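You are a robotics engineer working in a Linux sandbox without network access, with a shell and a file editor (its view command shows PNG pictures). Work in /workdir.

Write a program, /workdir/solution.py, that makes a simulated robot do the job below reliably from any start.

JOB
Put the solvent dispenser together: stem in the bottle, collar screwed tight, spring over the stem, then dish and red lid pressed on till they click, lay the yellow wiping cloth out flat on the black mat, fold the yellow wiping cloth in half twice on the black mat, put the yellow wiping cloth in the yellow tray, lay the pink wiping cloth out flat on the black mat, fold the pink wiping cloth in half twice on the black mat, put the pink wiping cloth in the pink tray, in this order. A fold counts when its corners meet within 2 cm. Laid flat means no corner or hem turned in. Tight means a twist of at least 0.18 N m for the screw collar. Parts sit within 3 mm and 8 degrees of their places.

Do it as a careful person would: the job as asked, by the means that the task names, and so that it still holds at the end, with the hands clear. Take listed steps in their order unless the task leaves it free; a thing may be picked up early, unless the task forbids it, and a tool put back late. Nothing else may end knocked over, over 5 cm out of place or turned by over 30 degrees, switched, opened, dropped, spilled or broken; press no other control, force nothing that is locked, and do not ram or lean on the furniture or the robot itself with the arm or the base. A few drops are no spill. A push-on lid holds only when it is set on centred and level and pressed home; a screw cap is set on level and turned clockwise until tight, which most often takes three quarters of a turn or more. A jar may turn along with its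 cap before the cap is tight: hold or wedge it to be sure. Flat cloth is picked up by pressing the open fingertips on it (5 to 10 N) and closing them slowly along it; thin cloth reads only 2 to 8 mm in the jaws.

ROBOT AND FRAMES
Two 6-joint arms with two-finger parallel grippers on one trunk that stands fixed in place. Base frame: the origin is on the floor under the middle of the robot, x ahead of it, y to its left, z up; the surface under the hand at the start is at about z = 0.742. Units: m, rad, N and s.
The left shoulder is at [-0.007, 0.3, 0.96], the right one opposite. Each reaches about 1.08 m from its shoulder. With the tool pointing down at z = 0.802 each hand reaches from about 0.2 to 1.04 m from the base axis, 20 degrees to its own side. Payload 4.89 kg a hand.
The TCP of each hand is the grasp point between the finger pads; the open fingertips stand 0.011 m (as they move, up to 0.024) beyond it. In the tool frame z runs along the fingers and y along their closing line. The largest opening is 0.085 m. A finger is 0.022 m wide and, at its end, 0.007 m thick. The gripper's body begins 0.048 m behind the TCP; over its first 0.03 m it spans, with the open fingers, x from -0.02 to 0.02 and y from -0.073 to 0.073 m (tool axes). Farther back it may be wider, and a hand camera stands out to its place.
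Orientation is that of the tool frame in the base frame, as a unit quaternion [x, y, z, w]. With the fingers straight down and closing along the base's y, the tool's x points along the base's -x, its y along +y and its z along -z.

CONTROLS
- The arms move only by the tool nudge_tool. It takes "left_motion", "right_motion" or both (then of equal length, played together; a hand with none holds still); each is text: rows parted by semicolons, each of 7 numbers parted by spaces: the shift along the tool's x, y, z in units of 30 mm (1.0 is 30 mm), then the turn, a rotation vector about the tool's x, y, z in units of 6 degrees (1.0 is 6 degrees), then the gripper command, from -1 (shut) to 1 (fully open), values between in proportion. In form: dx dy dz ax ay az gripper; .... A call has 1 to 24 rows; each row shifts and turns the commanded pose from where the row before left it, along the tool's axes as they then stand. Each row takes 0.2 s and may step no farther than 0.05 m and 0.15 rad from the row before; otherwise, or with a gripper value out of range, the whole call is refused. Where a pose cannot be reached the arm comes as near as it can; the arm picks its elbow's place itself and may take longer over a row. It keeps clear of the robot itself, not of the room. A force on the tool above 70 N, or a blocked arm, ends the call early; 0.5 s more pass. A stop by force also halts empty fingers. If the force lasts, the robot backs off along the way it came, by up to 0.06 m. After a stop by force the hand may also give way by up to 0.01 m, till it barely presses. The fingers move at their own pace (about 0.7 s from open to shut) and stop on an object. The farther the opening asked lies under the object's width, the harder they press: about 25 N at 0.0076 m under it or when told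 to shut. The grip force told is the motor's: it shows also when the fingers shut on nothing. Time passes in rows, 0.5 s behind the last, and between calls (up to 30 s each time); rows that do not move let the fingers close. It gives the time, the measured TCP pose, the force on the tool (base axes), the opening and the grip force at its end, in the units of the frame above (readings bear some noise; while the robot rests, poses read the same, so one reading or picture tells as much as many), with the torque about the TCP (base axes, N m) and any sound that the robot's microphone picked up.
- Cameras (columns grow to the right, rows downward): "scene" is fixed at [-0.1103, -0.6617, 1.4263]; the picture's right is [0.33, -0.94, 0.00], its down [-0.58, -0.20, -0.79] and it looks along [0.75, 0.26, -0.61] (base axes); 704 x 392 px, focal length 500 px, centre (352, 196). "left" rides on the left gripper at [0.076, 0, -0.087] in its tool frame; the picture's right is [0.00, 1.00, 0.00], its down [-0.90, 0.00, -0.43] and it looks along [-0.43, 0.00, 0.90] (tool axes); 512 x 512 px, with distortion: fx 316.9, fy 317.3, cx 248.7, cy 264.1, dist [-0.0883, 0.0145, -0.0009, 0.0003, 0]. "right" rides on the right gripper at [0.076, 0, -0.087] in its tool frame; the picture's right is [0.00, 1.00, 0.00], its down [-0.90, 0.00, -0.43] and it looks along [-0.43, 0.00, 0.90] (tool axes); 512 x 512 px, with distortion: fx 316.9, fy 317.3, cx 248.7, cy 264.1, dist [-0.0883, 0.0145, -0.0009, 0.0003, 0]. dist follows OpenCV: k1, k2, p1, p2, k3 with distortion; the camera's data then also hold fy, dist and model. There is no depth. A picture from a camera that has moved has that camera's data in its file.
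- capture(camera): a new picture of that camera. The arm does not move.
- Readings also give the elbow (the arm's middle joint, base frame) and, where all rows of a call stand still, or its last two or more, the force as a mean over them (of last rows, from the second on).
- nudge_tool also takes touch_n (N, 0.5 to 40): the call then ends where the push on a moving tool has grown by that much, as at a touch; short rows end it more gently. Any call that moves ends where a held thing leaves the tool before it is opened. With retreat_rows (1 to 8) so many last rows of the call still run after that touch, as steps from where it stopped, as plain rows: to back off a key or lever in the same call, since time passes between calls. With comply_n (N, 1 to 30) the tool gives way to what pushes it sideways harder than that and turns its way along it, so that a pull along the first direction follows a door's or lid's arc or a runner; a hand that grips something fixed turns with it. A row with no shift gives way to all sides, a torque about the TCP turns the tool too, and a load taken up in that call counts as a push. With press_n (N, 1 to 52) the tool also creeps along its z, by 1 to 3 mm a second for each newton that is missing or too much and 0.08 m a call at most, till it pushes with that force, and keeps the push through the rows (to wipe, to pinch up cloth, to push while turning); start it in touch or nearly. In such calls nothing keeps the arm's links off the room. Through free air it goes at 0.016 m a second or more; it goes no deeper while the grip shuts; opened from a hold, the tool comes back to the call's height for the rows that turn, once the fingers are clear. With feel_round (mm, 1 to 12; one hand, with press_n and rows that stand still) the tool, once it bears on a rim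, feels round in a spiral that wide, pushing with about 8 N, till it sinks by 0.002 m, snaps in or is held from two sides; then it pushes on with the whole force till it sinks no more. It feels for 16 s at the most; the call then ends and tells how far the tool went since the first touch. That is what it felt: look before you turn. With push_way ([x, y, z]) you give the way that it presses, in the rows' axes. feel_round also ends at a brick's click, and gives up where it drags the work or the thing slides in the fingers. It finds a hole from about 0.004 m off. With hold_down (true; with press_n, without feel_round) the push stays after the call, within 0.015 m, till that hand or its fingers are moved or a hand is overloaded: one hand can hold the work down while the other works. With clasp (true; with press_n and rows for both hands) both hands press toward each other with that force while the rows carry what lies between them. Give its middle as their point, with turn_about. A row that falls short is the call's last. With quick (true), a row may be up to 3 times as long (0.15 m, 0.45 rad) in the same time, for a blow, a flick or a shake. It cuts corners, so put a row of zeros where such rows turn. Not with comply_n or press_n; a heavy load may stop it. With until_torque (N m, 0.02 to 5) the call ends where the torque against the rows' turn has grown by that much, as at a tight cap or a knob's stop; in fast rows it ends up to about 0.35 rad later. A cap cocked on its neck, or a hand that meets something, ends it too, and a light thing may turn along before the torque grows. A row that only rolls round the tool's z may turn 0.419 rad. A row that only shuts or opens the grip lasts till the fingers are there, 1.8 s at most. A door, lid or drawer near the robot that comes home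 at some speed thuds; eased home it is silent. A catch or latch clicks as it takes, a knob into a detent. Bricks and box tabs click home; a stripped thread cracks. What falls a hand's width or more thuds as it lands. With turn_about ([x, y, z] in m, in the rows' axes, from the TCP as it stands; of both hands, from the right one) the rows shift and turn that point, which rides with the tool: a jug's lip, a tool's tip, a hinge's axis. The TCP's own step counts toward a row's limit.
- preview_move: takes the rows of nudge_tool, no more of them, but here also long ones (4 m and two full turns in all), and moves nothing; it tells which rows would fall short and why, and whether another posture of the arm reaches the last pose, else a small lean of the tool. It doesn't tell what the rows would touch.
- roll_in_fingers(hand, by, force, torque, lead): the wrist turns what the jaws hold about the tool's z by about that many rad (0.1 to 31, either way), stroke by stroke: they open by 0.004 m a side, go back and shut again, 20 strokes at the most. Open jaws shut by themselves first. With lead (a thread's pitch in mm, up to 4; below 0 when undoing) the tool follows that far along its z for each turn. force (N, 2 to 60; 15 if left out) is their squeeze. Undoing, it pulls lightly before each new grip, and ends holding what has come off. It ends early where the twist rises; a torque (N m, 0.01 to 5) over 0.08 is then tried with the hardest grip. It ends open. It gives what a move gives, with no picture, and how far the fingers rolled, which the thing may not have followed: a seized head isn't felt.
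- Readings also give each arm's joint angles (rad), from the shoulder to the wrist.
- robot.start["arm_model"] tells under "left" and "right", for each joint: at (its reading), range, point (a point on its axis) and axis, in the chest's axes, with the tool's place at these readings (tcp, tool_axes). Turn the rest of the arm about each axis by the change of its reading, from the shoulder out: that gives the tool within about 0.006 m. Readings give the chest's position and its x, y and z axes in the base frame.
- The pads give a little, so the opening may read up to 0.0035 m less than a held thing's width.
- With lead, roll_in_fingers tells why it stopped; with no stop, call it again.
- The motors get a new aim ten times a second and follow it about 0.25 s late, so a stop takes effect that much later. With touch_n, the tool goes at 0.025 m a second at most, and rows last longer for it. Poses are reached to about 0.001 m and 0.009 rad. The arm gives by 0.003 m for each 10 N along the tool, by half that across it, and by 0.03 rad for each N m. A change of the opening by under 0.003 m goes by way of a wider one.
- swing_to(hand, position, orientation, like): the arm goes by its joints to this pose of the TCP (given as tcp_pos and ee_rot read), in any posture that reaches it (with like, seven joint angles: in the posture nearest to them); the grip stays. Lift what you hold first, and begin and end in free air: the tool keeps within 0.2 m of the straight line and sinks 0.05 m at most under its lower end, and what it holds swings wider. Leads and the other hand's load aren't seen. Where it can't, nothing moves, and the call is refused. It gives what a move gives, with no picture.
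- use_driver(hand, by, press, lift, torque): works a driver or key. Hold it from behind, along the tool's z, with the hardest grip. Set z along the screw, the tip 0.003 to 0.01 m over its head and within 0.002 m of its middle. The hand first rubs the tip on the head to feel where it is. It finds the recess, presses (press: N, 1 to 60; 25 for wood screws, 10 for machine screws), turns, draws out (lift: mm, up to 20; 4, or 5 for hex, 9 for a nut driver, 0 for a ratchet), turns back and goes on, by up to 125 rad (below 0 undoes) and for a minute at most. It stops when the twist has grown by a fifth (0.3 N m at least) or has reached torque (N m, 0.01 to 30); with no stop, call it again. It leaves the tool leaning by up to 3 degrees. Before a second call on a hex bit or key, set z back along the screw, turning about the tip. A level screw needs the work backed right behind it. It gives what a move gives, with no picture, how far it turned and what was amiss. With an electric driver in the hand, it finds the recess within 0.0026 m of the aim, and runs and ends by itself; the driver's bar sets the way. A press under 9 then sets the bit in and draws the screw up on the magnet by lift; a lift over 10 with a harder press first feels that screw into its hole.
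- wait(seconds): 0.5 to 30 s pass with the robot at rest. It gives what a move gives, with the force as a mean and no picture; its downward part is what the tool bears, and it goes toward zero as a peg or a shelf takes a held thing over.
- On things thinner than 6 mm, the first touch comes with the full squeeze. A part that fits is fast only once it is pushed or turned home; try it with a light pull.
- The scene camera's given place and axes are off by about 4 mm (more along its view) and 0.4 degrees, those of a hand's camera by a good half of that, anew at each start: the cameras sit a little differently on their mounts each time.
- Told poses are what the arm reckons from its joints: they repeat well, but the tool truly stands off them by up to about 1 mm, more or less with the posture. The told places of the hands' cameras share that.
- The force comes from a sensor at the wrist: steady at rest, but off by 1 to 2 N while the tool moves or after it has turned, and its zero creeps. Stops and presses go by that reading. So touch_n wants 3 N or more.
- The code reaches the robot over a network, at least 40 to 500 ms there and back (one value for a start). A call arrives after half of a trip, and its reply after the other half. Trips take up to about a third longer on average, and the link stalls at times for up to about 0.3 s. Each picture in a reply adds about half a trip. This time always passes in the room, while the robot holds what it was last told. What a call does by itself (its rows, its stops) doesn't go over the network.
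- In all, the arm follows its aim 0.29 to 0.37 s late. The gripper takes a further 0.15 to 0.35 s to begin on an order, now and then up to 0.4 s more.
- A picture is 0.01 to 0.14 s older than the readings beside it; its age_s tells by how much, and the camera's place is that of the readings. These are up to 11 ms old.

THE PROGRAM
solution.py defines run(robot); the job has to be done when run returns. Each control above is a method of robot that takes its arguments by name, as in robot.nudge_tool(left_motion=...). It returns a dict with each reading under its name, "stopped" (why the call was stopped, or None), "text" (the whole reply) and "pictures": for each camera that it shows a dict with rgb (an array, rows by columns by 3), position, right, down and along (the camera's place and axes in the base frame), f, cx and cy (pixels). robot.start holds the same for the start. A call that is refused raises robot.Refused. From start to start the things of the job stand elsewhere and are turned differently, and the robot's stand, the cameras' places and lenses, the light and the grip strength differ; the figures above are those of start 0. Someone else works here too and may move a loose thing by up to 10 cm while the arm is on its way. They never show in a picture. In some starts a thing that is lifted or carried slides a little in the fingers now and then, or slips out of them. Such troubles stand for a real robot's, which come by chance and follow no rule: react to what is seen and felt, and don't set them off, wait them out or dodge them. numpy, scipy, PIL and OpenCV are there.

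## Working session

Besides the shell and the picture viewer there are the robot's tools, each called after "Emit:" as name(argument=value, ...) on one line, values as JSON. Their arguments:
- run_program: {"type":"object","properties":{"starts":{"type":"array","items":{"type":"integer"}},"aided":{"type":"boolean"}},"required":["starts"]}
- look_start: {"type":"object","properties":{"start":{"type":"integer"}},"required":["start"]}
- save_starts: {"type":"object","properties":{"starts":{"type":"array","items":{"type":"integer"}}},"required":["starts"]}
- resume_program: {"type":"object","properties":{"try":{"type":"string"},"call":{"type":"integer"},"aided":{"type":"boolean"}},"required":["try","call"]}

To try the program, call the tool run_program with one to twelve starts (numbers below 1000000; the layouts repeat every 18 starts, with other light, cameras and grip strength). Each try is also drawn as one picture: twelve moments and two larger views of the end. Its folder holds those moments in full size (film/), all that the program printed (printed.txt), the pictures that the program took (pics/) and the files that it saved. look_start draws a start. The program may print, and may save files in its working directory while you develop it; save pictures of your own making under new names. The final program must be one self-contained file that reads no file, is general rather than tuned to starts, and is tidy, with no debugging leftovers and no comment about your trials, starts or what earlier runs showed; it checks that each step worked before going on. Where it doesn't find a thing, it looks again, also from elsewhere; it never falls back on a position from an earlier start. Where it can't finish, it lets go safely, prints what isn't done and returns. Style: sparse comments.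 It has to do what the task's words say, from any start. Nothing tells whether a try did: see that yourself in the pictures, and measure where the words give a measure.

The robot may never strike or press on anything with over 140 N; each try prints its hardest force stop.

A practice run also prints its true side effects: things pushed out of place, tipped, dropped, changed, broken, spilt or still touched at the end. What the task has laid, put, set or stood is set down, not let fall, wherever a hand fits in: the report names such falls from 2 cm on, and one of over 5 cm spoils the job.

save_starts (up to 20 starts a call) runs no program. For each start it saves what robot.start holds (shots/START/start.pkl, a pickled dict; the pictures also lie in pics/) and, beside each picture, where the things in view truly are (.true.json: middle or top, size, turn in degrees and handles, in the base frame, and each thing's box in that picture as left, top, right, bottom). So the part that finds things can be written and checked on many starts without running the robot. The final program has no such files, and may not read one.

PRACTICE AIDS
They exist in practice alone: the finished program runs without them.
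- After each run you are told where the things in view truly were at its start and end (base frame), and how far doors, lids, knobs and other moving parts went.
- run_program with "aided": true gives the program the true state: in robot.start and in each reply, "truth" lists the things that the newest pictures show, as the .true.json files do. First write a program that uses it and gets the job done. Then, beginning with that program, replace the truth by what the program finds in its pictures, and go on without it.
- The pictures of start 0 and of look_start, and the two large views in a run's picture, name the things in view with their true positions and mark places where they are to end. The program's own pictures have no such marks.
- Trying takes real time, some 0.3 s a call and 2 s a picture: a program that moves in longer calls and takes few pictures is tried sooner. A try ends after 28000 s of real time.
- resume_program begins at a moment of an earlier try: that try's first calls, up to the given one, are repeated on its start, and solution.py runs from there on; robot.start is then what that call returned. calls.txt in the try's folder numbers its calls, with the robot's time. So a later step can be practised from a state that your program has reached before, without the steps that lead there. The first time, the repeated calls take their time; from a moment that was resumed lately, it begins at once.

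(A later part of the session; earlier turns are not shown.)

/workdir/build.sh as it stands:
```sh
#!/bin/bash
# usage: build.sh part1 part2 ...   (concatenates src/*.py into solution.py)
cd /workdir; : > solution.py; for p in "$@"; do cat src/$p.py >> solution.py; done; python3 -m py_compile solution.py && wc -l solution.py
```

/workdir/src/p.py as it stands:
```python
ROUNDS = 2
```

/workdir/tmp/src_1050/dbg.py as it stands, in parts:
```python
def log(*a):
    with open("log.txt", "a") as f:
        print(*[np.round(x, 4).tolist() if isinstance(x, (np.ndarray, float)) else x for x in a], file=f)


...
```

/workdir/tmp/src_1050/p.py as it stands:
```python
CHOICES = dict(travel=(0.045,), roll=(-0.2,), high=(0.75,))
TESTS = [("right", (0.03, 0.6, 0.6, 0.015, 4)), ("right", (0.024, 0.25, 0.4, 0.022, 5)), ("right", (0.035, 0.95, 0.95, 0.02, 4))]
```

```bash
cd /workdir; ./build.sh base see csee rig dbg cdbg disp cloth p x13
```

```text
1728 solution.py
```

Emit:
run_program(starts=[450,468,486,504,522,540,427,445,463,481,499,517], aided=true)

```text
start 450: the program ran to its end; ended at 208 s after 98 calls; force stops 0; side effects: none; picture: runs/030_start450/film.png
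truly, at the start (base frame, m): pump stem middle [0.967, -0.609, 0.751], turned 172.0 degrees; bronze spring middle [0.89, -0.495, 0.748], turned 4.0 degrees; screw collar middle [0.825, -0.502, 0.749], turned 12.0 degrees; steel dish middle [0.868, -0.578, 0.749], turned 90.0 degrees; red dust lid middle [0.947, -0.46, 0.748], turned 152.0 degrees; yellow wiping cloth middle [0.534, -0.106, 0.755], its own corners [[0.466, -0.011, 0.74], [0.477, -0.12, 0.741], [0.483, -0.166, 0.755], [0.662, -0.058, 0.741]], 33% lying open; black mat top [0.6, -0.435, 0.742], turned -90.0 degrees; yellow tray top [0.517, -0.729, 0.744], turned -86.0 degrees; pink wiping cloth middle [0.79, -0.099, 0.758], its own corners [[0.779, -0.095, 0.741], [0.834, -0.173, 0.779], [0.75, -0.104, 0.774], [0.823, -0.014, 0.741]], 25% lying open; pink tray top [0.766, -0.727, 0.744], turned -90.0 degrees; mist hood middle [0.545, 0.128, 0.765], turned -90.0 degrees; brass thumb nut middle [0.545, 0.067, 0.748], turned -90.0 degrees; mist hood middle [0.607, 0.128, 0.765], turned -90.0 degrees; brass thumb nut middle [0.607, 0.067, 0.748], turned -90.0 degrees; mist hood middle [0.545, 0.19, 0.765], turned -90.0 degrees; yellow tray middle [0.517, -0.729, 0.755], turned -86.0 degrees
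truly, at the end (base frame, m): pump stem middle [0.967, -0.609, 0.751], turned 172.0 degrees; bronze spring middle [0.89, -0.495, 0.748], turned 4.0 degrees; screw collar middle [0.825, -0.502, 0.749], turned 12.0 degrees; steel dish middle [0.868, -0.578, 0.749], turned 90.0 degrees; red dust lid middle [0.947, -0.46, 0.748], turned 152.0 degrees; yellow wiping cloth middle [0.534, -0.106, 0.755], its own corners [[0.466, -0.011, 0.74], [0.477, -0.12, 0.741], [0.483, -0.166, 0.755], [0.662, -0.058, 0.741]], 33% lying open; black mat top [0.6, -0.435, 0.742], turned -90.0 degrees; yellow tray top [0.517, -0.729, 0.744], turned -86.0 degrees; pink wiping cloth middle [0.766, -0.723, 0.748], its own corners [[0.828, -0.652, 0.746], [0.829, -0.662, 0.745], [0.825, -0.661, 0.759], [0.83, -0.656, 0.747]], 26% lying open; pink tray top [0.766, -0.727, 0.744], turned -90.0 degrees; pink tray middle [0.766, -0.727, 0.755], turned -90.0 degrees; dispenser bottle middle [0.84, -0.435, 0.786], turned -90.0 degrees; yellow tray middle [0.517, -0.729, 0.755], turned -86.0 degrees

start 468: the program ran to its end; ended at 631 s after 344 calls; force stops 0; side effects: none; picture: runs/030_start468/film.png
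truly, at the start (base frame, m): pump stem middle [0.967, -0.609, 0.751], turned 172.0 degrees; bronze spring middle [0.89, -0.495, 0.748], turned 3.0 degrees; screw collar middle [0.824, -0.502, 0.749], turned 12.0 degrees; steel dish middle [0.868, -0.579, 0.749], turned 90.0 degrees; red dust lid middle [0.947, -0.461, 0.748], turned 152.0 degrees; yellow wiping cloth middle [0.534, -0.106, 0.755], its own corners [[0.466, -0.011, 0.74], [0.477, -0.121, 0.741], [0.482, -0.166, 0.755], [0.662, -0.058, 0.741]], 33% lying open; black mat top [0.6, -0.435, 0.742], turned -90.0 degrees; yellow tray top [0.517, -0.729, 0.744], turned -86.0 degrees; pink wiping cloth middle [0.79, -0.099, 0.758], its own corners [[0.779, -0.096, 0.741], [0.834, -0.174, 0.779], [0.75, -0.104, 0.774], [0.823, -0.014, 0.741]], 25% lying open; pink tray top [0.766, -0.727, 0.744], turned -90.0 degrees; yellow tray middle [0.517, -0.729, 0.755], turned -86.0 degrees; brass thumb nut middle [0.545, 0.067, 0.748], turned -90.0 degrees; mist hood middle [0.545, 0.128, 0.765], turned -90.0 degrees; brass thumb nut middle [0.607, 0.067, 0.748], turned -90.0 degrees; mist hood middle [0.607, 0.128, 0.765], turned -90.0 degrees; mist hood middle [0.545, 0.19, 0.765], turned -90.0 degrees
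truly, at the end (base frame, m): pump stem middle [0.967, -0.609, 0.751], turned 172.0 degrees; bronze spring middle [0.89, -0.495, 0.748], turned 3.0 degrees; screw collar middle [0.824, -0.502, 0.749], turned 12.0 degrees; steel dish middle [0.868, -0.579, 0.749], turned 90.0 degrees; red dust lid middle [0.947, -0.461, 0.748], turned 152.0 degrees; yellow wiping cloth middle [0.526, -0.067, 0.758], its own corners [[0.573, -0.027, 0.741], [0.474, -0.118, 0.741], [0.619, -0.12, 0.741], [0.576, -0.023, 0.753]], 25% lying open; black mat top [0.6, -0.435, 0.742], turned -90.0 degrees; yellow tray top [0.517, -0.729, 0.744], turned -86.0 degrees; pink wiping cloth middle [0.79, -0.099, 0.758], its own corners [[0.779, -0.096, 0.741], [0.834, -0.174, 0.779], [0.75, -0.104, 0.773], [0.823, -0.014, 0.741]], 25% lying open; pink tray top [0.766, -0.727, 0.744], turned -90.0 degrees; mist hood middle [0.545, 0.19, 0.765], turned -90.0 degrees; mist hood middle [0.545, 0.128, 0.765], turned -90.0 degrees; mist hood middle [0.607, 0.19, 0.765], turned -90.0 degrees; mist hood middle [0.607, 0.128, 0.765], turned -90.0 degrees; brass thumb nut middle [0.545, 0.067, 0.748], turned -90.0 degrees; brass thumb nut middle [0.607, 0.067, 0.748], turned -90.0 degrees

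start 486: the program ran to its end; ended at 808 s after 395 calls; force stops 0; side effects: none; picture: runs/030_start486/film.png
truly, at the start (base frame, m): pump stem middle [0.967, -0.609, 0.751], turned 172.0 degrees; bronze spring middle [0.89, -0.495, 0.748], turned 4.0 degrees; screw collar middle [0.825, -0.502, 0.749], turned 12.0 degrees; steel dish middle [0.868, -0.578, 0.749], turned 90.0 degrees; red dust lid middle [0.947, -0.46, 0.748], turned 152.0 degrees; yellow wiping cloth middle [0.534, -0.106, 0.755], its own corners [[0.466, -0.011, 0.74], [0.477, -0.12, 0.741], [0.483, -0.166, 0.755], [0.662, -0.058, 0.741]], 33% lying open; black mat top [0.6, -0.435, 0.742], turned -90.0 degrees; yellow tray top [0.517, -0.729, 0.744], turned -86.0 degrees; pink wiping cloth middle [0.79, -0.099, 0.758], its own corners [[0.779, -0.095, 0.741], [0.834, -0.173, 0.779], [0.75, -0.104, 0.774], [0.823, -0.014, 0.741]], 25% lying open; pink tray top [0.766, -0.727, 0.744], turned -90.0 degrees; brass thumb nut middle [0.545, 0.067, 0.748], turned -90.0 degrees; mist hood middle [0.545, 0.128, 0.765], turned -90.0 degrees; brass thumb nut middle [0.607, 0.067, 0.748], turned -90.0 degrees; mist hood middle [0.607, 0.128, 0.765], turned -90.0 degrees; mist hood middle [0.545, 0.19, 0.765], turned -90.0 degrees; mist hood middle [0.607, 0.19, 0.765], turned -90.0 degrees
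truly, at the end (base frame, m): pump stem middle [0.967, -0.609, 0.751], turned 172.0 degrees; bronze spring middle [0.89, -0.495, 0.748], turned 4.0 degrees; screw collar middle [0.825, -0.502, 0.749], turned 12.0 degrees; steel dish middle [0.868, -0.578, 0.749], turned 90.0 degrees; red dust lid middle [0.947, -0.46, 0.748], turned 152.0 degrees; yellow wiping cloth middle [0.553, -0.419, 0.746], its own corners [[0.619, -0.553, 0.743], [0.616, -0.543, 0.743], [0.609, -0.276, 0.744], [0.613, -0.283, 0.745]], 50% lying open; black mat top [0.6, -0.435, 0.742], turned -90.0 degrees; yellow tray top [0.517, -0.729, 0.744], turned -86.0 degrees; pink wiping cloth middle [0.79, -0.099, 0.758], its own corners [[0.779, -0.095, 0.741], [0.834, -0.173, 0.779], [0.75, -0.104, 0.774], [0.823, -0.014, 0.741]], 25% lying open; pink tray top [0.766, -0.727, 0.744], turned -90.0 degrees; mist hood middle [0.545, 0.19, 0.765], turned -90.0 degrees; mist hood middle [0.545, 0.128, 0.765], turned -90.0 degrees; mist hood middle [0.607, 0.19, 0.765], turned -90.0 degrees; mist hood middle [0.607, 0.128, 0.765], turned -90.0 degrees; brass thumb nut middle [0.545, 0.067, 0.748], turned -90.0 degrees; brass thumb nut middle [0.607, 0.067, 0.748], turned -90.0 degrees

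start 504: the program ran to its end; ended at 193 s after 110 calls; force stops 0; side effects: none; picture: runs/030_start504/film.png
truly, at the start (base frame, m): pump stem middle [0.967, -0.609, 0.751], turned 172.0 degrees; bronze spring middle [0.89, -0.495, 0.748], turned 4.0 degrees; screw collar middle [0.825, -0.502, 0.749], turned 12.0 degrees; steel dish middle [0.868, -0.578, 0.749], turned 90.0 degrees; red dust lid middle [0.947, -0.46, 0.748], turned 152.0 degrees; yellow wiping cloth middle [0.534, -0.106, 0.755], its own corners [[0.466, -0.011, 0.74], [0.477, -0.12, 0.741], [0.483, -0.166, 0.755], [0.662, -0.058, 0.741]], 33% lying open; black mat top [0.6, -0.435, 0.742], turned -90.0 degrees; yellow tray top [0.517, -0.729, 0.744], turned -86.0 degrees; pink wiping cloth middle [0.79, -0.099, 0.758], its own corners [[0.779, -0.095, 0.741], [0.834, -0.173, 0.779], [0.75, -0.104, 0.774], [0.823, -0.014, 0.741]], 25% lying open; pink tray top [0.766, -0.727, 0.744], turned -90.0 degrees; brass thumb nut middle [0.545, 0.067, 0.748], turned -90.0 degrees; brass thumb nut middle [0.607, 0.067, 0.748], turned -90.0 degrees; mist hood middle [0.545, 0.128, 0.765], turned -90.0 degrees; mist hood middle [0.607, 0.128, 0.765], turned -90.0 degrees; red link plug middle [0.67, 0.13, 0.752], turned -90.0 degrees; mist hood middle [0.545, 0.19, 0.765], turned -90.0 degrees
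truly, at the end (base frame, m): pump stem middle [0.967, -0.609, 0.751], turned 172.0 degrees; bronze spring middle [0.89, -0.495, 0.748], turned 4.0 degrees; screw collar middle [0.825, -0.502, 0.749], turned 12.0 degrees; steel dish middle [0.868, -0.578, 0.749], turned 90.0 degrees; red dust lid middle [0.947, -0.46, 0.748], turned 152.0 degrees; yellow wiping cloth middle [0.534, -0.106, 0.755], its own corners [[0.466, -0.011, 0.74], [0.477, -0.12, 0.741], [0.483, -0.166, 0.755], [0.662, -0.058, 0.741]], 33% lying open; black mat top [0.6, -0.435, 0.742], turned -90.0 degrees; yellow tray top [0.517, -0.729, 0.744], turned -86.0 degrees; pink wiping cloth middle [0.666, -0.425, 0.753], its own corners [[0.577, -0.44, 0.743], [0.612, -0.54, 0.769], [0.633, -0.51, 0.748], [0.684, -0.249, 0.75]], 34% lying open; pink tray top [0.766, -0.727, 0.744], turned -90.0 degrees; mist hood middle [0.545, 0.19, 0.765], turned -90.0 degrees; mist hood middle [0.545, 0.128, 0.765], turned -90.0 degrees; mist hood middle [0.607, 0.19, 0.765], turned -90.0 degrees; mist hood middle [0.607, 0.128, 0.765], turned -90.0 degrees; brass thumb nut middle [0.545, 0.067, 0.748], turned -90.0 degrees; brass thumb nut middle [0.607, 0.067, 0.748], turned -90.0 degrees

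start 522: the program ran to its end; ended at 690 s after 290 calls; force stops 0; side effects: none; picture: runs/030_start522/film.png
truly, at the start (base frame, m): pump stem middle [0.967, -0.609, 0.751], turned 172.0 degrees; bronze spring middle [0.89, -0.495, 0.748], turned 4.0 degrees; screw collar middle [0.825, -0.502, 0.749], turned 12.0 degrees; steel dish middle [0.868, -0.578, 0.749], turned 90.0 degrees; red dust lid middle [0.947, -0.46, 0.748], turned 152.0 degrees; yellow wiping cloth middle [0.534, -0.106, 0.755], its own corners [[0.466, -0.011, 0.74], [0.477, -0.12, 0.741], [0.483, -0.166, 0.755], [0.662, -0.058, 0.741]], 33% lying open; black mat top [0.6, -0.435, 0.742], turned -90.0 degrees; yellow tray top [0.517, -0.729, 0.744], turned -86.0 degrees; pink wiping cloth middle [0.79, -0.099, 0.758], its own corners [[0.779, -0.095, 0.741], [0.834, -0.173, 0.779], [0.75, -0.104, 0.774], [0.823, -0.014, 0.741]], 25% lying open; pink tray top [0.766, -0.727, 0.744], turned -90.0 degrees; yellow tray middle [0.517, -0.729, 0.755], turned -86.0 degrees; brass thumb nut middle [0.545, 0.067, 0.748], turned -90.0 degrees; mist hood middle [0.545, 0.128, 0.765], turned -90.0 degrees; brass thumb nut middle [0.607, 0.067, 0.748], turned -90.0 degrees; mist hood middle [0.607, 0.128, 0.765], turned -90.0 degrees; mist hood middle [0.545, 0.19, 0.765], turned -90.0 degrees
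truly, at the end (base frame, m): pump stem middle [0.967, -0.609, 0.751], turned 172.0 degrees; bronze spring middle [0.89, -0.495, 0.748], turned 4.0 degrees; screw collar middle [0.825, -0.502, 0.749], turned 12.0 degrees; steel dish middle [0.868, -0.578, 0.749], turned 90.0 degrees; red dust lid middle [0.947, -0.46, 0.748], turned 152.0 degrees; yellow wiping cloth middle [0.517, -0.721, 0.749], its own corners [[0.579, -0.65, 0.746], [0.578, -0.648, 0.751], [0.572, -0.645, 0.76], [0.561, -0.662, 0.759]], 26% lying open; black mat top [0.6, -0.435, 0.742], turned -90.0 degrees; yellow tray top [0.517, -0.729, 0.744], turned -86.0 degrees; pink wiping cloth middle [0.79, -0.099, 0.758], its own corners [[0.779, -0.095, 0.741], [0.834, -0.173, 0.779], [0.75, -0.104, 0.774], [0.823, -0.014, 0.741]], 25% lying open; pink tray top [0.766, -0.727, 0.744], turned -90.0 degrees; yellow tray middle [0.517, -0.729, 0.755], turned -86.0 degrees; pink tray middle [0.766, -0.727, 0.755], turned -90.0 degrees; brass thumb nut middle [0.545, 0.067, 0.748], turned -90.0 degrees; brass thumb nut middle [0.607, 0.067, 0.748], turned -90.0 degrees; dispenser bottle middle [0.84, -0.435, 0.786], turned -90.0 degrees
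truly, parts that move: bottom left small parts cabinet drawer slides from 0 (shut) to 125 (open) mm: 0 at the start, 0 to 0 on the way, 0 at the end; third left small parts cabinet drawer slides from 0 (shut) to 125 (open) mm: 0 at the start, 0 to 0 on the way, 0 at the end

start 540: the program ran to its end; ended at 679 s after 324 calls; force stops 0; side effects: none; picture: runs/030_start540/film.png
truly, at the start (base frame, m): pump stem middle [0.967, -0.609, 0.751], turned 172.0 degrees; bronze spring middle [0.89, -0.495, 0.748], turned 4.0 degrees; screw collar middle [0.825, -0.502, 0.749], turned 12.0 degrees; steel dish middle [0.868, -0.578, 0.749], turned 90.0 degrees; red dust lid middle [0.947, -0.46, 0.748], turned 152.0 degrees; yellow wiping cloth middle [0.534, -0.106, 0.755], its own corners [[0.466, -0.011, 0.74], [0.477, -0.12, 0.741], [0.483, -0.166, 0.755], [0.662, -0.058, 0.741]], 33% lying open; black mat top [0.6, -0.435, 0.742], turned -90.0 degrees; yellow tray top [0.517, -0.729, 0.744], turned -86.0 degrees; pink wiping cloth middle [0.79, -0.099, 0.758], its own corners [[0.779, -0.095, 0.741], [0.834, -0.173, 0.779], [0.75, -0.104, 0.774], [0.823, -0.014, 0.741]], 25% lying open; pink tray top [0.766, -0.727, 0.744], turned -90.0 degrees; brass thumb nut middle [0.545, 0.067, 0.748], turned -90.0 degrees; brass thumb nut middle [0.607, 0.067, 0.748], turned -90.0 degrees; mist hood middle [0.545, 0.128, 0.765], turned -90.0 degrees; mist hood middle [0.607, 0.128, 0.765], turned -90.0 degrees; red link plug middle [0.67, 0.13, 0.752], turned -90.0 degrees; mist hood middle [0.545, 0.19, 0.765], turned -90.0 degrees
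truly, at the end (base frame, m): pump stem middle [0.967, -0.609, 0.751], turned 172.0 degrees; bronze spring middle [0.89, -0.495, 0.748], turned 4.0 degrees; screw collar middle [0.825, -0.502, 0.749], turned 12.0 degrees; steel dish middle [0.868, -0.578, 0.749], turned 90.0 degrees; red dust lid middle [0.947, -0.46, 0.748], turned 152.0 degrees; yellow wiping cloth middle [0.534, -0.106, 0.755], its own corners [[0.466, -0.011, 0.74], [0.477, -0.12, 0.741], [0.483, -0.166, 0.755], [0.662, -0.058, 0.741]], 33% lying open; black mat top [0.6, -0.435, 0.742], turned -90.0 degrees; yellow tray top [0.517, -0.729, 0.744], turned -86.0 degrees; pink wiping cloth middle [0.548, -0.426, 0.745], its own corners [[0.6, -0.57, 0.744], [0.615, -0.297, 0.743], [0.617, -0.286, 0.743], [0.612, -0.558, 0.743]], 52% lying open; pink tray top [0.766, -0.727, 0.744], turned -90.0 degrees; mist hood middle [0.545, 0.19, 0.765], turned -90.0 degrees; mist hood middle [0.545, 0.128, 0.765], turned -90.0 degrees; mist hood middle [0.607, 0.19, 0.765], turned -90.0 degrees; mist hood middle [0.607, 0.128, 0.765], turned -90.0 degrees; brass thumb nut middle [0.545, 0.067, 0.748], turned -90.0 degrees; brass thumb nut middle [0.607, 0.067, 0.748], turned -90.0 degrees

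start 427: the program ran to its end; ended at 466 s after 263 calls; force stops 0; side effects: none; picture: runs/030_start427/film.png
truly, at the start (base frame, m): pump stem middle [0.886, -0.233, 0.751], turned 169.0 degrees; bronze spring middle [0.777, -0.287, 0.748], turned -23.0 degrees; screw collar middle [0.829, -0.593, 0.749], turned -56.0 degrees; steel dish middle [0.874, -0.338, 0.749], turned 174.0 degrees; red dust lid middle [0.926, -0.456, 0.748], turned 153.0 degrees; yellow wiping cloth middle [0.513, -0.213, 0.756], its own corners [[0.465, -0.128, 0.746], [0.452, -0.229, 0.741], [0.46, -0.273, 0.749], [0.643, -0.163, 0.741]], 34% lying open; black mat top [0.55, -0.485, 0.742], turned -90.0 degrees; yellow tray top [0.485, -0.771, 0.744], turned -93.0 degrees; pink wiping cloth middle [0.765, -0.183, 0.762], its own corners [[0.783, -0.186, 0.746], [0.797, -0.268, 0.764], [0.741, -0.188, 0.799], [0.791, -0.073, 0.741]], 27% lying open; pink tray top [0.731, -0.778, 0.744], turned -83.0 degrees; mist hood middle [0.557, 0.078, 0.765], turned -90.0 degrees; brass thumb nut middle [0.557, 0.017, 0.748], turned -90.0 degrees; mist hood middle [0.495, 0.078, 0.765], turned -90.0 degrees; brass thumb nut middle [0.495, 0.017, 0.748], turned -90.0 degrees; red link plug middle [0.62, 0.08, 0.752], turned -90.0 degrees; mist hood middle [0.557, 0.14, 0.765], turned -90.0 degrees
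truly, at the end (base frame, m): pump stem middle [0.886, -0.233, 0.751], turned 169.0 degrees; bronze spring middle [0.777, -0.287, 0.748], turned -23.0 degrees; screw collar middle [0.829, -0.593, 0.749], turned -56.0 degrees; steel dish middle [0.874, -0.338, 0.749], turned 174.0 degrees; red dust lid middle [0.926, -0.456, 0.748], turned 153.0 degrees; yellow wiping cloth middle [0.513, -0.213, 0.756], its own corners [[0.465, -0.128, 0.746], [0.452, -0.229, 0.741], [0.46, -0.273, 0.749], [0.643, -0.163, 0.741]], 34% lying open; black mat top [0.55, -0.485, 0.742], turned -90.0 degrees; yellow tray top [0.485, -0.771, 0.744], turned -93.0 degrees; pink wiping cloth middle [0.502, -0.469, 0.746], its own corners [[0.567, -0.333, 0.745], [0.571, -0.334, 0.747], [0.555, -0.608, 0.743], [0.549, -0.601, 0.743]], 47% lying open; pink tray top [0.731, -0.778, 0.744], turned -83.0 degrees; mist hood middle [0.495, 0.14, 0.765], turned -90.0 degrees; mist hood middle [0.557, 0.14, 0.765], turned -90.0 degrees; mist hood middle [0.495, 0.078, 0.765], turned -90.0 degrees; mist hood middle [0.557, 0.078, 0.765], turned -90.0 degrees; brass thumb nut middle [0.495, 0.017, 0.748], turned -90.0 degrees; red link plug middle [0.62, 0.08, 0.752], turned -90.0 degrees

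start 445: the program ran to its end; ended at 99 s after 59 calls; force stops 4, the hardest at 112 N; side effects: none; picture: runs/030_start445/film.png
truly, at the start (base frame, m): pump stem middle [0.885, -0.234, 0.751], turned 169.0 degrees; bronze spring middle [0.777, -0.288, 0.748], turned -23.0 degrees; screw collar middle [0.829, -0.594, 0.749], turned -56.0 degrees; steel dish middle [0.874, -0.338, 0.749], turned 174.0 degrees; red dust lid middle [0.926, -0.457, 0.748], turned 153.0 degrees; yellow wiping cloth middle [0.513, -0.213, 0.756], its own corners [[0.465, -0.128, 0.746], [0.452, -0.229, 0.741], [0.46, -0.273, 0.749], [0.643, -0.163, 0.741]], 34% lying open; black mat top [0.55, -0.485, 0.742], turned -90.0 degrees; yellow tray top [0.484, -0.771, 0.744], turned -93.0 degrees; pink wiping cloth middle [0.765, -0.183, 0.762], its own corners [[0.783, -0.186, 0.746], [0.797, -0.268, 0.764], [0.741, -0.188, 0.799], [0.791, -0.073, 0.741]], 27% lying open; pink tray top [0.731, -0.778, 0.744], turned -83.0 degrees; brass thumb nut middle [0.495, 0.017, 0.748], turned -90.0 degrees; mist hood middle [0.495, 0.078, 0.765], turned -90.0 degrees; brass thumb nut middle [0.557, 0.017, 0.748], turned -90.0 degrees; mist hood middle [0.557, 0.078, 0.765], turned -90.0 degrees; mist hood middle [0.495, 0.14, 0.765], turned -90.0 degrees; yellow tray middle [0.484, -0.771, 0.755], turned -93.0 degrees
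truly, at the end (base frame, m): pump stem middle [0.885, -0.234, 0.751], turned 169.0 degrees; bronze spring middle [0.777, -0.288, 0.748], turned -23.0 degrees; screw collar middle [0.829, -0.594, 0.749], turned -56.0 degrees; steel dish middle [0.874, -0.338, 0.749], turned 174.0 degrees; red dust lid middle [0.926, -0.457, 0.748], turned 153.0 degrees; yellow wiping cloth middle [0.513, -0.213, 0.756], its own corners [[0.465, -0.128, 0.746], [0.452, -0.229, 0.741], [0.46, -0.273, 0.749], [0.643, -0.163, 0.741]], 34% lying open; black mat top [0.55, -0.485, 0.742], turned -90.0 degrees; yellow tray top [0.484, -0.771, 0.744], turned -93.0 degrees; pink wiping cloth middle [0.489, -0.441, 0.757], its own corners [[0.525, -0.431, 0.744], [0.587, -0.476, 0.75], [0.479, -0.48, 0.743], [0.51, -0.378, 0.746]], 28% lying open; pink tray top [0.731, -0.778, 0.744], turned -83.0 degrees; dispenser bottle middle [0.79, -0.485, 0.786], turned -90.0 degrees; brass thumb nut middle [0.495, 0.017, 0.748], turned -90.0 degrees; brass thumb nut middle [0.557, 0.017, 0.748], turned -90.0 degrees; yellow tray middle [0.484, -0.771, 0.755], turned -93.0 degrees; mist hood middle [0.495, 0.078, 0.765], turned -90.0 degrees; mist hood middle [0.557, 0.078, 0.765], turned -90.0 degrees

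start 463: the program ran to its end; ended at 200 s after 100 calls; force stops 0; side effects: none; picture: runs/030_start463/film.png
truly, at the start (base frame, m): pump stem middle [0.886, -0.233, 0.751], turned 169.0 degrees; bronze spring middle [0.777, -0.287, 0.748], turned -23.0 degrees; screw collar middle [0.829, -0.593, 0.749], turned -56.0 degrees; steel dish middle [0.874, -0.338, 0.749], turned 174.0 degrees; red dust lid middle [0.926, -0.456, 0.748], turned 153.0 degrees; yellow wiping cloth middle [0.513, -0.213, 0.756], its own corners [[0.465, -0.128, 0.746], [0.452, -0.229, 0.741], [0.46, -0.273, 0.749], [0.643, -0.163, 0.741]], 34% lying open; black mat top [0.55, -0.485, 0.742], turned -90.0 degrees; yellow tray top [0.485, -0.771, 0.744], turned -93.0 degrees; pink wiping cloth middle [0.765, -0.183, 0.762], its own corners [[0.783, -0.186, 0.746], [0.797, -0.268, 0.764], [0.741, -0.188, 0.799], [0.791, -0.073, 0.741]], 27% lying open; pink tray top [0.731, -0.778, 0.744], turned -83.0 degrees; mist hood middle [0.495, 0.078, 0.765], turned -90.0 degrees; mist hood middle [0.557, 0.078, 0.765], turned -90.0 degrees; brass thumb nut middle [0.495, 0.017, 0.748], turned -90.0 degrees; brass thumb nut middle [0.557, 0.017, 0.748], turned -90.0 degrees; mist hood middle [0.495, 0.14, 0.765], turned -90.0 degrees; mist hood middle [0.557, 0.14, 0.765], turned -90.0 degrees
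truly, at the end (base frame, m): pump stem middle [0.886, -0.233, 0.751], turned 169.0 degrees; bronze spring middle [0.777, -0.287, 0.748], turned -23.0 degrees; screw collar middle [0.829, -0.593, 0.749], turned -56.0 degrees; steel dish middle [0.874, -0.338, 0.749], turned 174.0 degrees; red dust lid middle [0.926, -0.456, 0.748], turned 153.0 degrees; yellow wiping cloth middle [0.513, -0.213, 0.756], its own corners [[0.465, -0.128, 0.746], [0.452, -0.229, 0.741], [0.46, -0.273, 0.749], [0.643, -0.163, 0.741]], 34% lying open; black mat top [0.55, -0.485, 0.742], turned -90.0 degrees; yellow tray top [0.485, -0.771, 0.744], turned -93.0 degrees; pink wiping cloth middle [0.73, -0.767, 0.749], its own corners [[0.778, -0.685, 0.756], [0.785, -0.689, 0.75], [0.782, -0.691, 0.748], [0.775, -0.711, 0.75]], 27% lying open; pink tray top [0.731, -0.778, 0.744], turned -83.0 degrees; pink tray middle [0.731, -0.778, 0.755], turned -83.0 degrees; mist hood middle [0.495, 0.078, 0.765], turned -90.0 degrees; mist hood middle [0.557, 0.14, 0.765], turned -90.0 degrees; mist hood middle [0.557, 0.078, 0.765], turned -90.0 degrees; brass thumb nut middle [0.495, 0.017, 0.748], turned -90.0 degrees; brass thumb nut middle [0.557, 0.017, 0.748], turned -90.0 degrees

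start 481: the program ran to its end; ended at 410 s after 209 calls; force stops 0; side effects: none; picture: runs/030_start481/film.png
truly, at the start (base frame, m): pump stem middle [0.886, -0.233, 0.751], turned 169.0 degrees; bronze spring middle [0.777, -0.287, 0.748], turned -23.0 degrees; screw collar middle [0.829, -0.593, 0.749], turned -56.0 degrees; steel dish middle [0.874, -0.338, 0.749], turned 174.0 degrees; red dust lid middle [0.926, -0.456, 0.748], turned 153.0 degrees; yellow wiping cloth middle [0.513, -0.213, 0.756], its own corners [[0.465, -0.128, 0.746], [0.452, -0.229, 0.741], [0.46, -0.273, 0.749], [0.643, -0.163, 0.741]], 34% lying open; black mat top [0.55, -0.485, 0.742], turned -90.0 degrees; yellow tray top [0.485, -0.771, 0.744], turned -93.0 degrees; pink wiping cloth middle [0.765, -0.183, 0.762], its own corners [[0.783, -0.186, 0.746], [0.797, -0.268, 0.764], [0.741, -0.188, 0.799], [0.791, -0.073, 0.741]], 27% lying open; pink tray top [0.731, -0.778, 0.744], turned -83.0 degrees; mist hood middle [0.557, 0.078, 0.765], turned -90.0 degrees; mist hood middle [0.495, 0.078, 0.765], turned -90.0 degrees; brass thumb nut middle [0.557, 0.017, 0.748], turned -90.0 degrees; brass thumb nut middle [0.495, 0.017, 0.748], turned -90.0 degrees; red link plug middle [0.62, 0.08, 0.752], turned -90.0 degrees; mist hood middle [0.557, 0.14, 0.765], turned -90.0 degrees
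truly, at the end (base frame, m): pump stem middle [0.886, -0.233, 0.751], turned 169.0 degrees; bronze spring middle [0.777, -0.287, 0.748], turned -23.0 degrees; screw collar middle [0.829, -0.593, 0.749], turned -56.0 degrees; steel dish middle [0.874, -0.338, 0.749], turned 174.0 degrees; red dust lid middle [0.926, -0.456, 0.748], turned 153.0 degrees; yellow wiping cloth middle [0.513, -0.213, 0.756], its own corners [[0.465, -0.128, 0.746], [0.452, -0.229, 0.741], [0.46, -0.273, 0.749], [0.643, -0.163, 0.741]], 34% lying open; black mat top [0.55, -0.485, 0.742], turned -90.0 degrees; yellow tray top [0.485, -0.771, 0.744], turned -93.0 degrees; pink wiping cloth middle [0.731, -0.777, 0.749], its own corners [[0.789, -0.702, 0.751], [0.788, -0.706, 0.745], [0.785, -0.726, 0.753], [0.78, -0.696, 0.751]], 26% lying open; pink tray top [0.731, -0.778, 0.744], turned -83.0 degrees; pink tray middle [0.731, -0.778, 0.755], turned -83.0 degrees; mist hood middle [0.557, 0.078, 0.765], turned -90.0 degrees; brass thumb nut middle [0.495, 0.017, 0.748], turned -90.0 degrees; brass thumb nut middle [0.557, 0.017, 0.748], turned -90.0 degrees; dispenser bottle middle [0.79, -0.485, 0.786], turned -90.0 degrees; yellow tray middle [0.485, -0.771, 0.755], turned -93.0 degrees

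start 499: the program ran to its end; ended at 1104 s after 516 calls; force stops 0; side effects: none; picture: runs/030_start499/film.png
truly, at the start (base frame, m): pump stem middle [0.886, -0.233, 0.751], turned 169.0 degrees; bronze spring middle [0.777, -0.287, 0.748], turned -23.0 degrees; screw collar middle [0.829, -0.593, 0.749], turned -56.0 degrees; steel dish middle [0.874, -0.338, 0.749], turned 174.0 degrees; red dust lid middle [0.926, -0.456, 0.748], turned 153.0 degrees; yellow wiping cloth middle [0.513, -0.213, 0.756], its own corners [[0.465, -0.128, 0.746], [0.452, -0.229, 0.741], [0.46, -0.273, 0.749], [0.643, -0.163, 0.741]], 34% lying open; black mat top [0.55, -0.485, 0.742], turned -90.0 degrees; yellow tray top [0.485, -0.771, 0.744], turned -93.0 degrees; pink wiping cloth middle [0.765, -0.183, 0.762], its own corners [[0.783, -0.186, 0.746], [0.797, -0.268, 0.764], [0.741, -0.188, 0.799], [0.791, -0.073, 0.741]], 27% lying open; pink tray top [0.731, -0.778, 0.744], turned -83.0 degrees; brass thumb nut middle [0.495, 0.017, 0.748], turned -90.0 degrees; mist hood middle [0.495, 0.078, 0.765], turned -90.0 degrees; brass thumb nut middle [0.557, 0.017, 0.748], turned -90.0 degrees; mist hood middle [0.557, 0.078, 0.765], turned -90.0 degrees; mist hood middle [0.495, 0.14, 0.765], turned -90.0 degrees; mist hood middle [0.557, 0.14, 0.765], turned -90.0 degrees
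truly, at the end (base frame, m): pump stem middle [0.886, -0.233, 0.751], turned 169.0 degrees; bronze spring middle [0.777, -0.287, 0.748], turned -23.0 degrees; screw collar middle [0.829, -0.593, 0.749], turned -56.0 degrees; steel dish middle [0.874, -0.338, 0.749], turned 174.0 degrees; red dust lid middle [0.926, -0.456, 0.748], turned 153.0 degrees; yellow wiping cloth middle [0.484, -0.766, 0.749], its own corners [[0.545, -0.698, 0.745], [0.549, -0.712, 0.762], [0.546, -0.694, 0.757], [0.547, -0.699, 0.753]], 26% lying open; black mat top [0.55, -0.485, 0.742], turned -90.0 degrees; yellow tray top [0.485, -0.771, 0.744], turned -93.0 degrees; pink wiping cloth middle [0.765, -0.183, 0.762], its own corners [[0.783, -0.186, 0.746], [0.797, -0.268, 0.764], [0.741, -0.188, 0.799], [0.791, -0.073, 0.741]], 27% lying open; pink tray top [0.731, -0.778, 0.744], turned -83.0 degrees; yellow tray middle [0.485, -0.771, 0.755], turned -93.0 degrees; mist hood middle [0.495, 0.14, 0.765], turned -90.0 degrees; mist hood middle [0.495, 0.078, 0.765], turned -90.0 degrees; mist hood middle [0.557, 0.14, 0.765], turned -90.0 degrees; mist hood middle [0.557, 0.078, 0.765], turned -90.0 degrees; pink tray middle [0.731, -0.778, 0.755], turned -83.0 degrees

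start 517: the program ran to its end; ended at 500 s after 245 calls; force stops 0; side effects: none; picture: runs/030_start517/film.png
truly, at the start (base frame, m): pump stem middle [0.885, -0.234, 0.751], turned 169.0 degrees; bronze spring middle [0.777, -0.288, 0.748], turned -23.0 degrees; screw collar middle [0.829, -0.594, 0.749], turned -56.0 degrees; steel dish middle [0.874, -0.338, 0.749], turned 174.0 degrees; red dust lid middle [0.926, -0.457, 0.748], turned 153.0 degrees; yellow wiping cloth middle [0.513, -0.213, 0.756], its own corners [[0.465, -0.128, 0.746], [0.452, -0.229, 0.741], [0.46, -0.273, 0.749], [0.643, -0.163, 0.741]], 34% lying open; black mat top [0.55, -0.485, 0.742], turned -90.0 degrees; yellow tray top [0.484, -0.771, 0.744], turned -93.0 degrees; pink wiping cloth middle [0.765, -0.183, 0.762], its own corners [[0.783, -0.186, 0.746], [0.797, -0.268, 0.764], [0.741, -0.188, 0.799], [0.791, -0.073, 0.741]], 27% lying open; pink tray top [0.731, -0.778, 0.744], turned -83.0 degrees; yellow tray middle [0.484, -0.771, 0.755], turned -93.0 degrees; green-banded pump middle [0.64, 0.565, 0.795], turned 50.0 degrees; green-banded pump middle [0.64, 0.625, 0.795], turned -90.0 degrees; green-banded pump middle [0.7, 0.565, 0.795], turned 120.0 degrees; mist hood middle [0.495, 0.14, 0.765], turned -90.0 degrees; pink tray middle [0.731, -0.778, 0.755], turned -83.0 degrees
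truly, at the end (base frame, m): pump stem middle [0.885, -0.234, 0.751], turned 169.0 degrees; bronze spring middle [0.777, -0.288, 0.748], turned -23.0 degrees; screw collar middle [0.829, -0.594, 0.749], turned -56.0 degrees; steel dish middle [0.874, -0.338, 0.749], turned 174.0 degrees; red dust lid middle [0.926, -0.457, 0.748], turned 153.0 degrees; yellow wiping cloth middle [0.506, -0.418, 0.748], its own corners [[0.549, -0.341, 0.751], [0.587, -0.485, 0.746], [0.564, -0.332, 0.743], [0.568, -0.335, 0.753]], 30% lying open; black mat top [0.55, -0.485, 0.742], turned -90.0 degrees; yellow tray top [0.484, -0.771, 0.744], turned -93.0 degrees; pink wiping cloth middle [0.765, -0.183, 0.762], its own corners [[0.783, -0.186, 0.746], [0.797, -0.268, 0.764], [0.741, -0.188, 0.799], [0.791, -0.073, 0.741]], 27% lying open; pink tray top [0.731, -0.778, 0.744], turned -83.0 degrees; mist hood middle [0.495, 0.14, 0.765], turned -90.0 degrees; mist hood middle [0.557, 0.14, 0.765], turned -90.0 degrees; mist hood middle [0.495, 0.078, 0.765], turned -90.0 degrees; mist hood middle [0.557, 0.078, 0.765], turned -90.0 degrees; brass thumb nut middle [0.495, 0.017, 0.748], turned -90.0 degrees; red link plug middle [0.62, 0.08, 0.752], turned -90.0 degrees
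```

```bash
cd /workdir && cat > story.py <<'E'
import sys,glob,re
# one line per run: the sequence of steps
for r in sorted(glob.glob('runs/%s*'%sys.argv[1])):
    out=[]; op=None
    for l in open(r+'/log.txt'):
        w=l.split()
        if l.startswith('  T'):
            m=re.search(r'\]\] ([\d.]+)',l); 
            out.append({'lay':'','heap':'PICK','fold1':'F1','fold2':'F2'}.get(w[1],w[1])+('(%s)'%m.group(1).lstrip('0') if w[1]=='lay' else ''))
        elif w[0]=='took': out.append(w[1][0]+('A' if w[2]=='0.014' else 'Q')+('' if float(w[3])>=.0008 else '-'))
        elif w[0]=='closed' and w[1]=='0.032': out.append('RELAY')
        elif w[0]=='pinched' and min(eval(l[8:]))<=.0012: out.append('miss')
        elif w[0]=='unroll': out.append('unroll')
        elif w[0]=='scooped': out.append('sc%.1f'%(1000*float(w[2])))
        elif w[0] in('TROUBLE','FAILED'): out.append('!!'+' '.join(w[1:])[-42:]+'!!')
        elif w[0]=='end': out.append('END '+re.search(r'spread (\S+)',l).group(1))
        elif w[0]=='DONE': out.append(l.strip())
    print(r[9:],' '.join(out))
E
python3 story.py 030
```

```text
start427 (.27) PICK lA- lA- lA- lA- lA- lA- lA- lA- !! corner of the pink cloth was caught 198.1!! (.25) PICK lA rQ- rQ- rQ (.52) RELAY (.97) unroll (.98) RELAY (.93) unroll (.98) F1 sc2.3 F1 !!orners of the pink cloth do not meet 454.6!! !!the corners of the pink cloth do not meet!!
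start445 (.27) PICK lA !!nk cloth was not carried to its place 74.4!! !!the arm keeps running into something 90.8!! !!the arm keeps running into something!!
start450 (.25) PICK lA rQ (.66) RELAY (.9) unroll (.99) F1 sc4.0 F2 sc5.9 END 10/16 DONE 207.6
start463 (.27) PICK lA rQ (.52) RELAY (.96) unroll (.98) F1 sc6.4 F2 sc10.0 END 26/27 DONE 200.1
start468 (.33) PICK lA rQ (.34) PICK lA rQ (.35) RELAY miss (.36) PICK lA rQ (.34) PICK lA rQ (.4) RELAY miss (.39) RELAY miss (.39) PICK lA rQ (.6) RELAY (.9) unroll (.98) F1 sc1.9 F1 !!ners of the yellow cloth do not meet 514.6!! (.46) RELAY (.48) RELAY (.58) PICK lA !!w cloth was not carried to its place 623.5!! !! yellow cloth was not carried to its place!!
start481 (.27) PICK lA rQ (.69) RELAY (.97) unroll (1.0) F1 !!orners of the pink cloth do not meet 157.1!! (.51) RELAY miss (.49) RELAY (.62) PICK lA rQ (.73) RELAY (.95) unroll (.99) F1 sc3.2 F1 sc3.5 F2 sc3.2 END 30/30 DONE 409.4
start486 (.33) PICK lA- lA rQ (.71) RELAY (.97) unroll (.99) RELAY (.9) unroll (1.0) F1 sc10.0 F2 !!ners of the yellow cloth do not meet 258.1!! (.32) PICK lA rQ (.61) RELAY (.31) PICK lA rQ (.58) PICK lA rA lA rQ (.34) RELAY miss (.34) PICK lA rQ (.55) RELAY (.95) unroll (.98) F1 !!ners of the yellow cloth do not meet 797.5!! !!he corners of the yellow cloth do not meet!!
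start499 (.34) PICK lA rQ (.66) RELAY miss (.68) RELAY (.93) unroll (.98) RELAY (.9) unroll (1.0) F1 !!ners of the yellow cloth do not meet 231.7!! (.52) RELAY (.5) RELAY (.54) PICK lA rA lA rQ (.34) RELAY (.35) RELAY miss (.34) PICK lA rA lA rQ (.34) PICK lA rA lA rQ (.55) RELAY (.95) unroll (.96) RELAY miss (.88) PICK lA rQ (.64) RELAY (.92) unroll (.98) F1 sc4.0 F2 sc8.1 END 18/22 DONE 1103.2
start504 (.25) PICK lA rQ (.4) PICK lA rQ (.34) !!a place is out of reach 167.1!! (.34) !!a place is out of reach 183.7!! !!a place is out of reach!!
start517 (.34) PICK lA rQ (.51) RELAY (.95) unroll (.98) F1 !!ners of the yellow cloth do not meet 152.8!! (.51) RELAY (.58) RELAY (.55) PICK miss (.53) RELAY (.61) RELAY (.65) PICK lA rQ (.65) RELAY (.93) unroll (.98) RELAY (.9) unroll (.98) F1 sc4.9 F2 !!ners of the yellow cloth do not meet 489.4!! !!he corners of the yellow cloth do not meet!!
start522 (.33) PICK lA rQ (.38) RELAY miss (.39) RELAY miss (.38) PICK miss (.38) PICK lA rQ (.63) RELAY (.88) unroll (.98) F1 sc2.4 F1 sc2.8 F1 !!ners of the yellow cloth do not meet 378.8!! (.46) RELAY (.6) RELAY (.62) PICK lA rQ (.6) RELAY (.91) unroll (.98) F1 sc5.6 F2 sc3.6 END 22/25 DONE 689.3
start540 (.25) PICK lA rQ (.73) RELAY (.98) unroll (.98) F1 sc2.8 F1 sc3.2 F1 !!orners of the pink cloth do not meet 194.2!! (.49) RELAY miss (.47) RELAY (.49) PICK lA rA lA rQ (.49) PICK lA rQ (.3) PICK lA rQ (.65) RELAY (.91) unroll (.98) F1 !!orners of the pink cloth do not meet 667.4!! !!the corners of the pink cloth do not meet!!
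```

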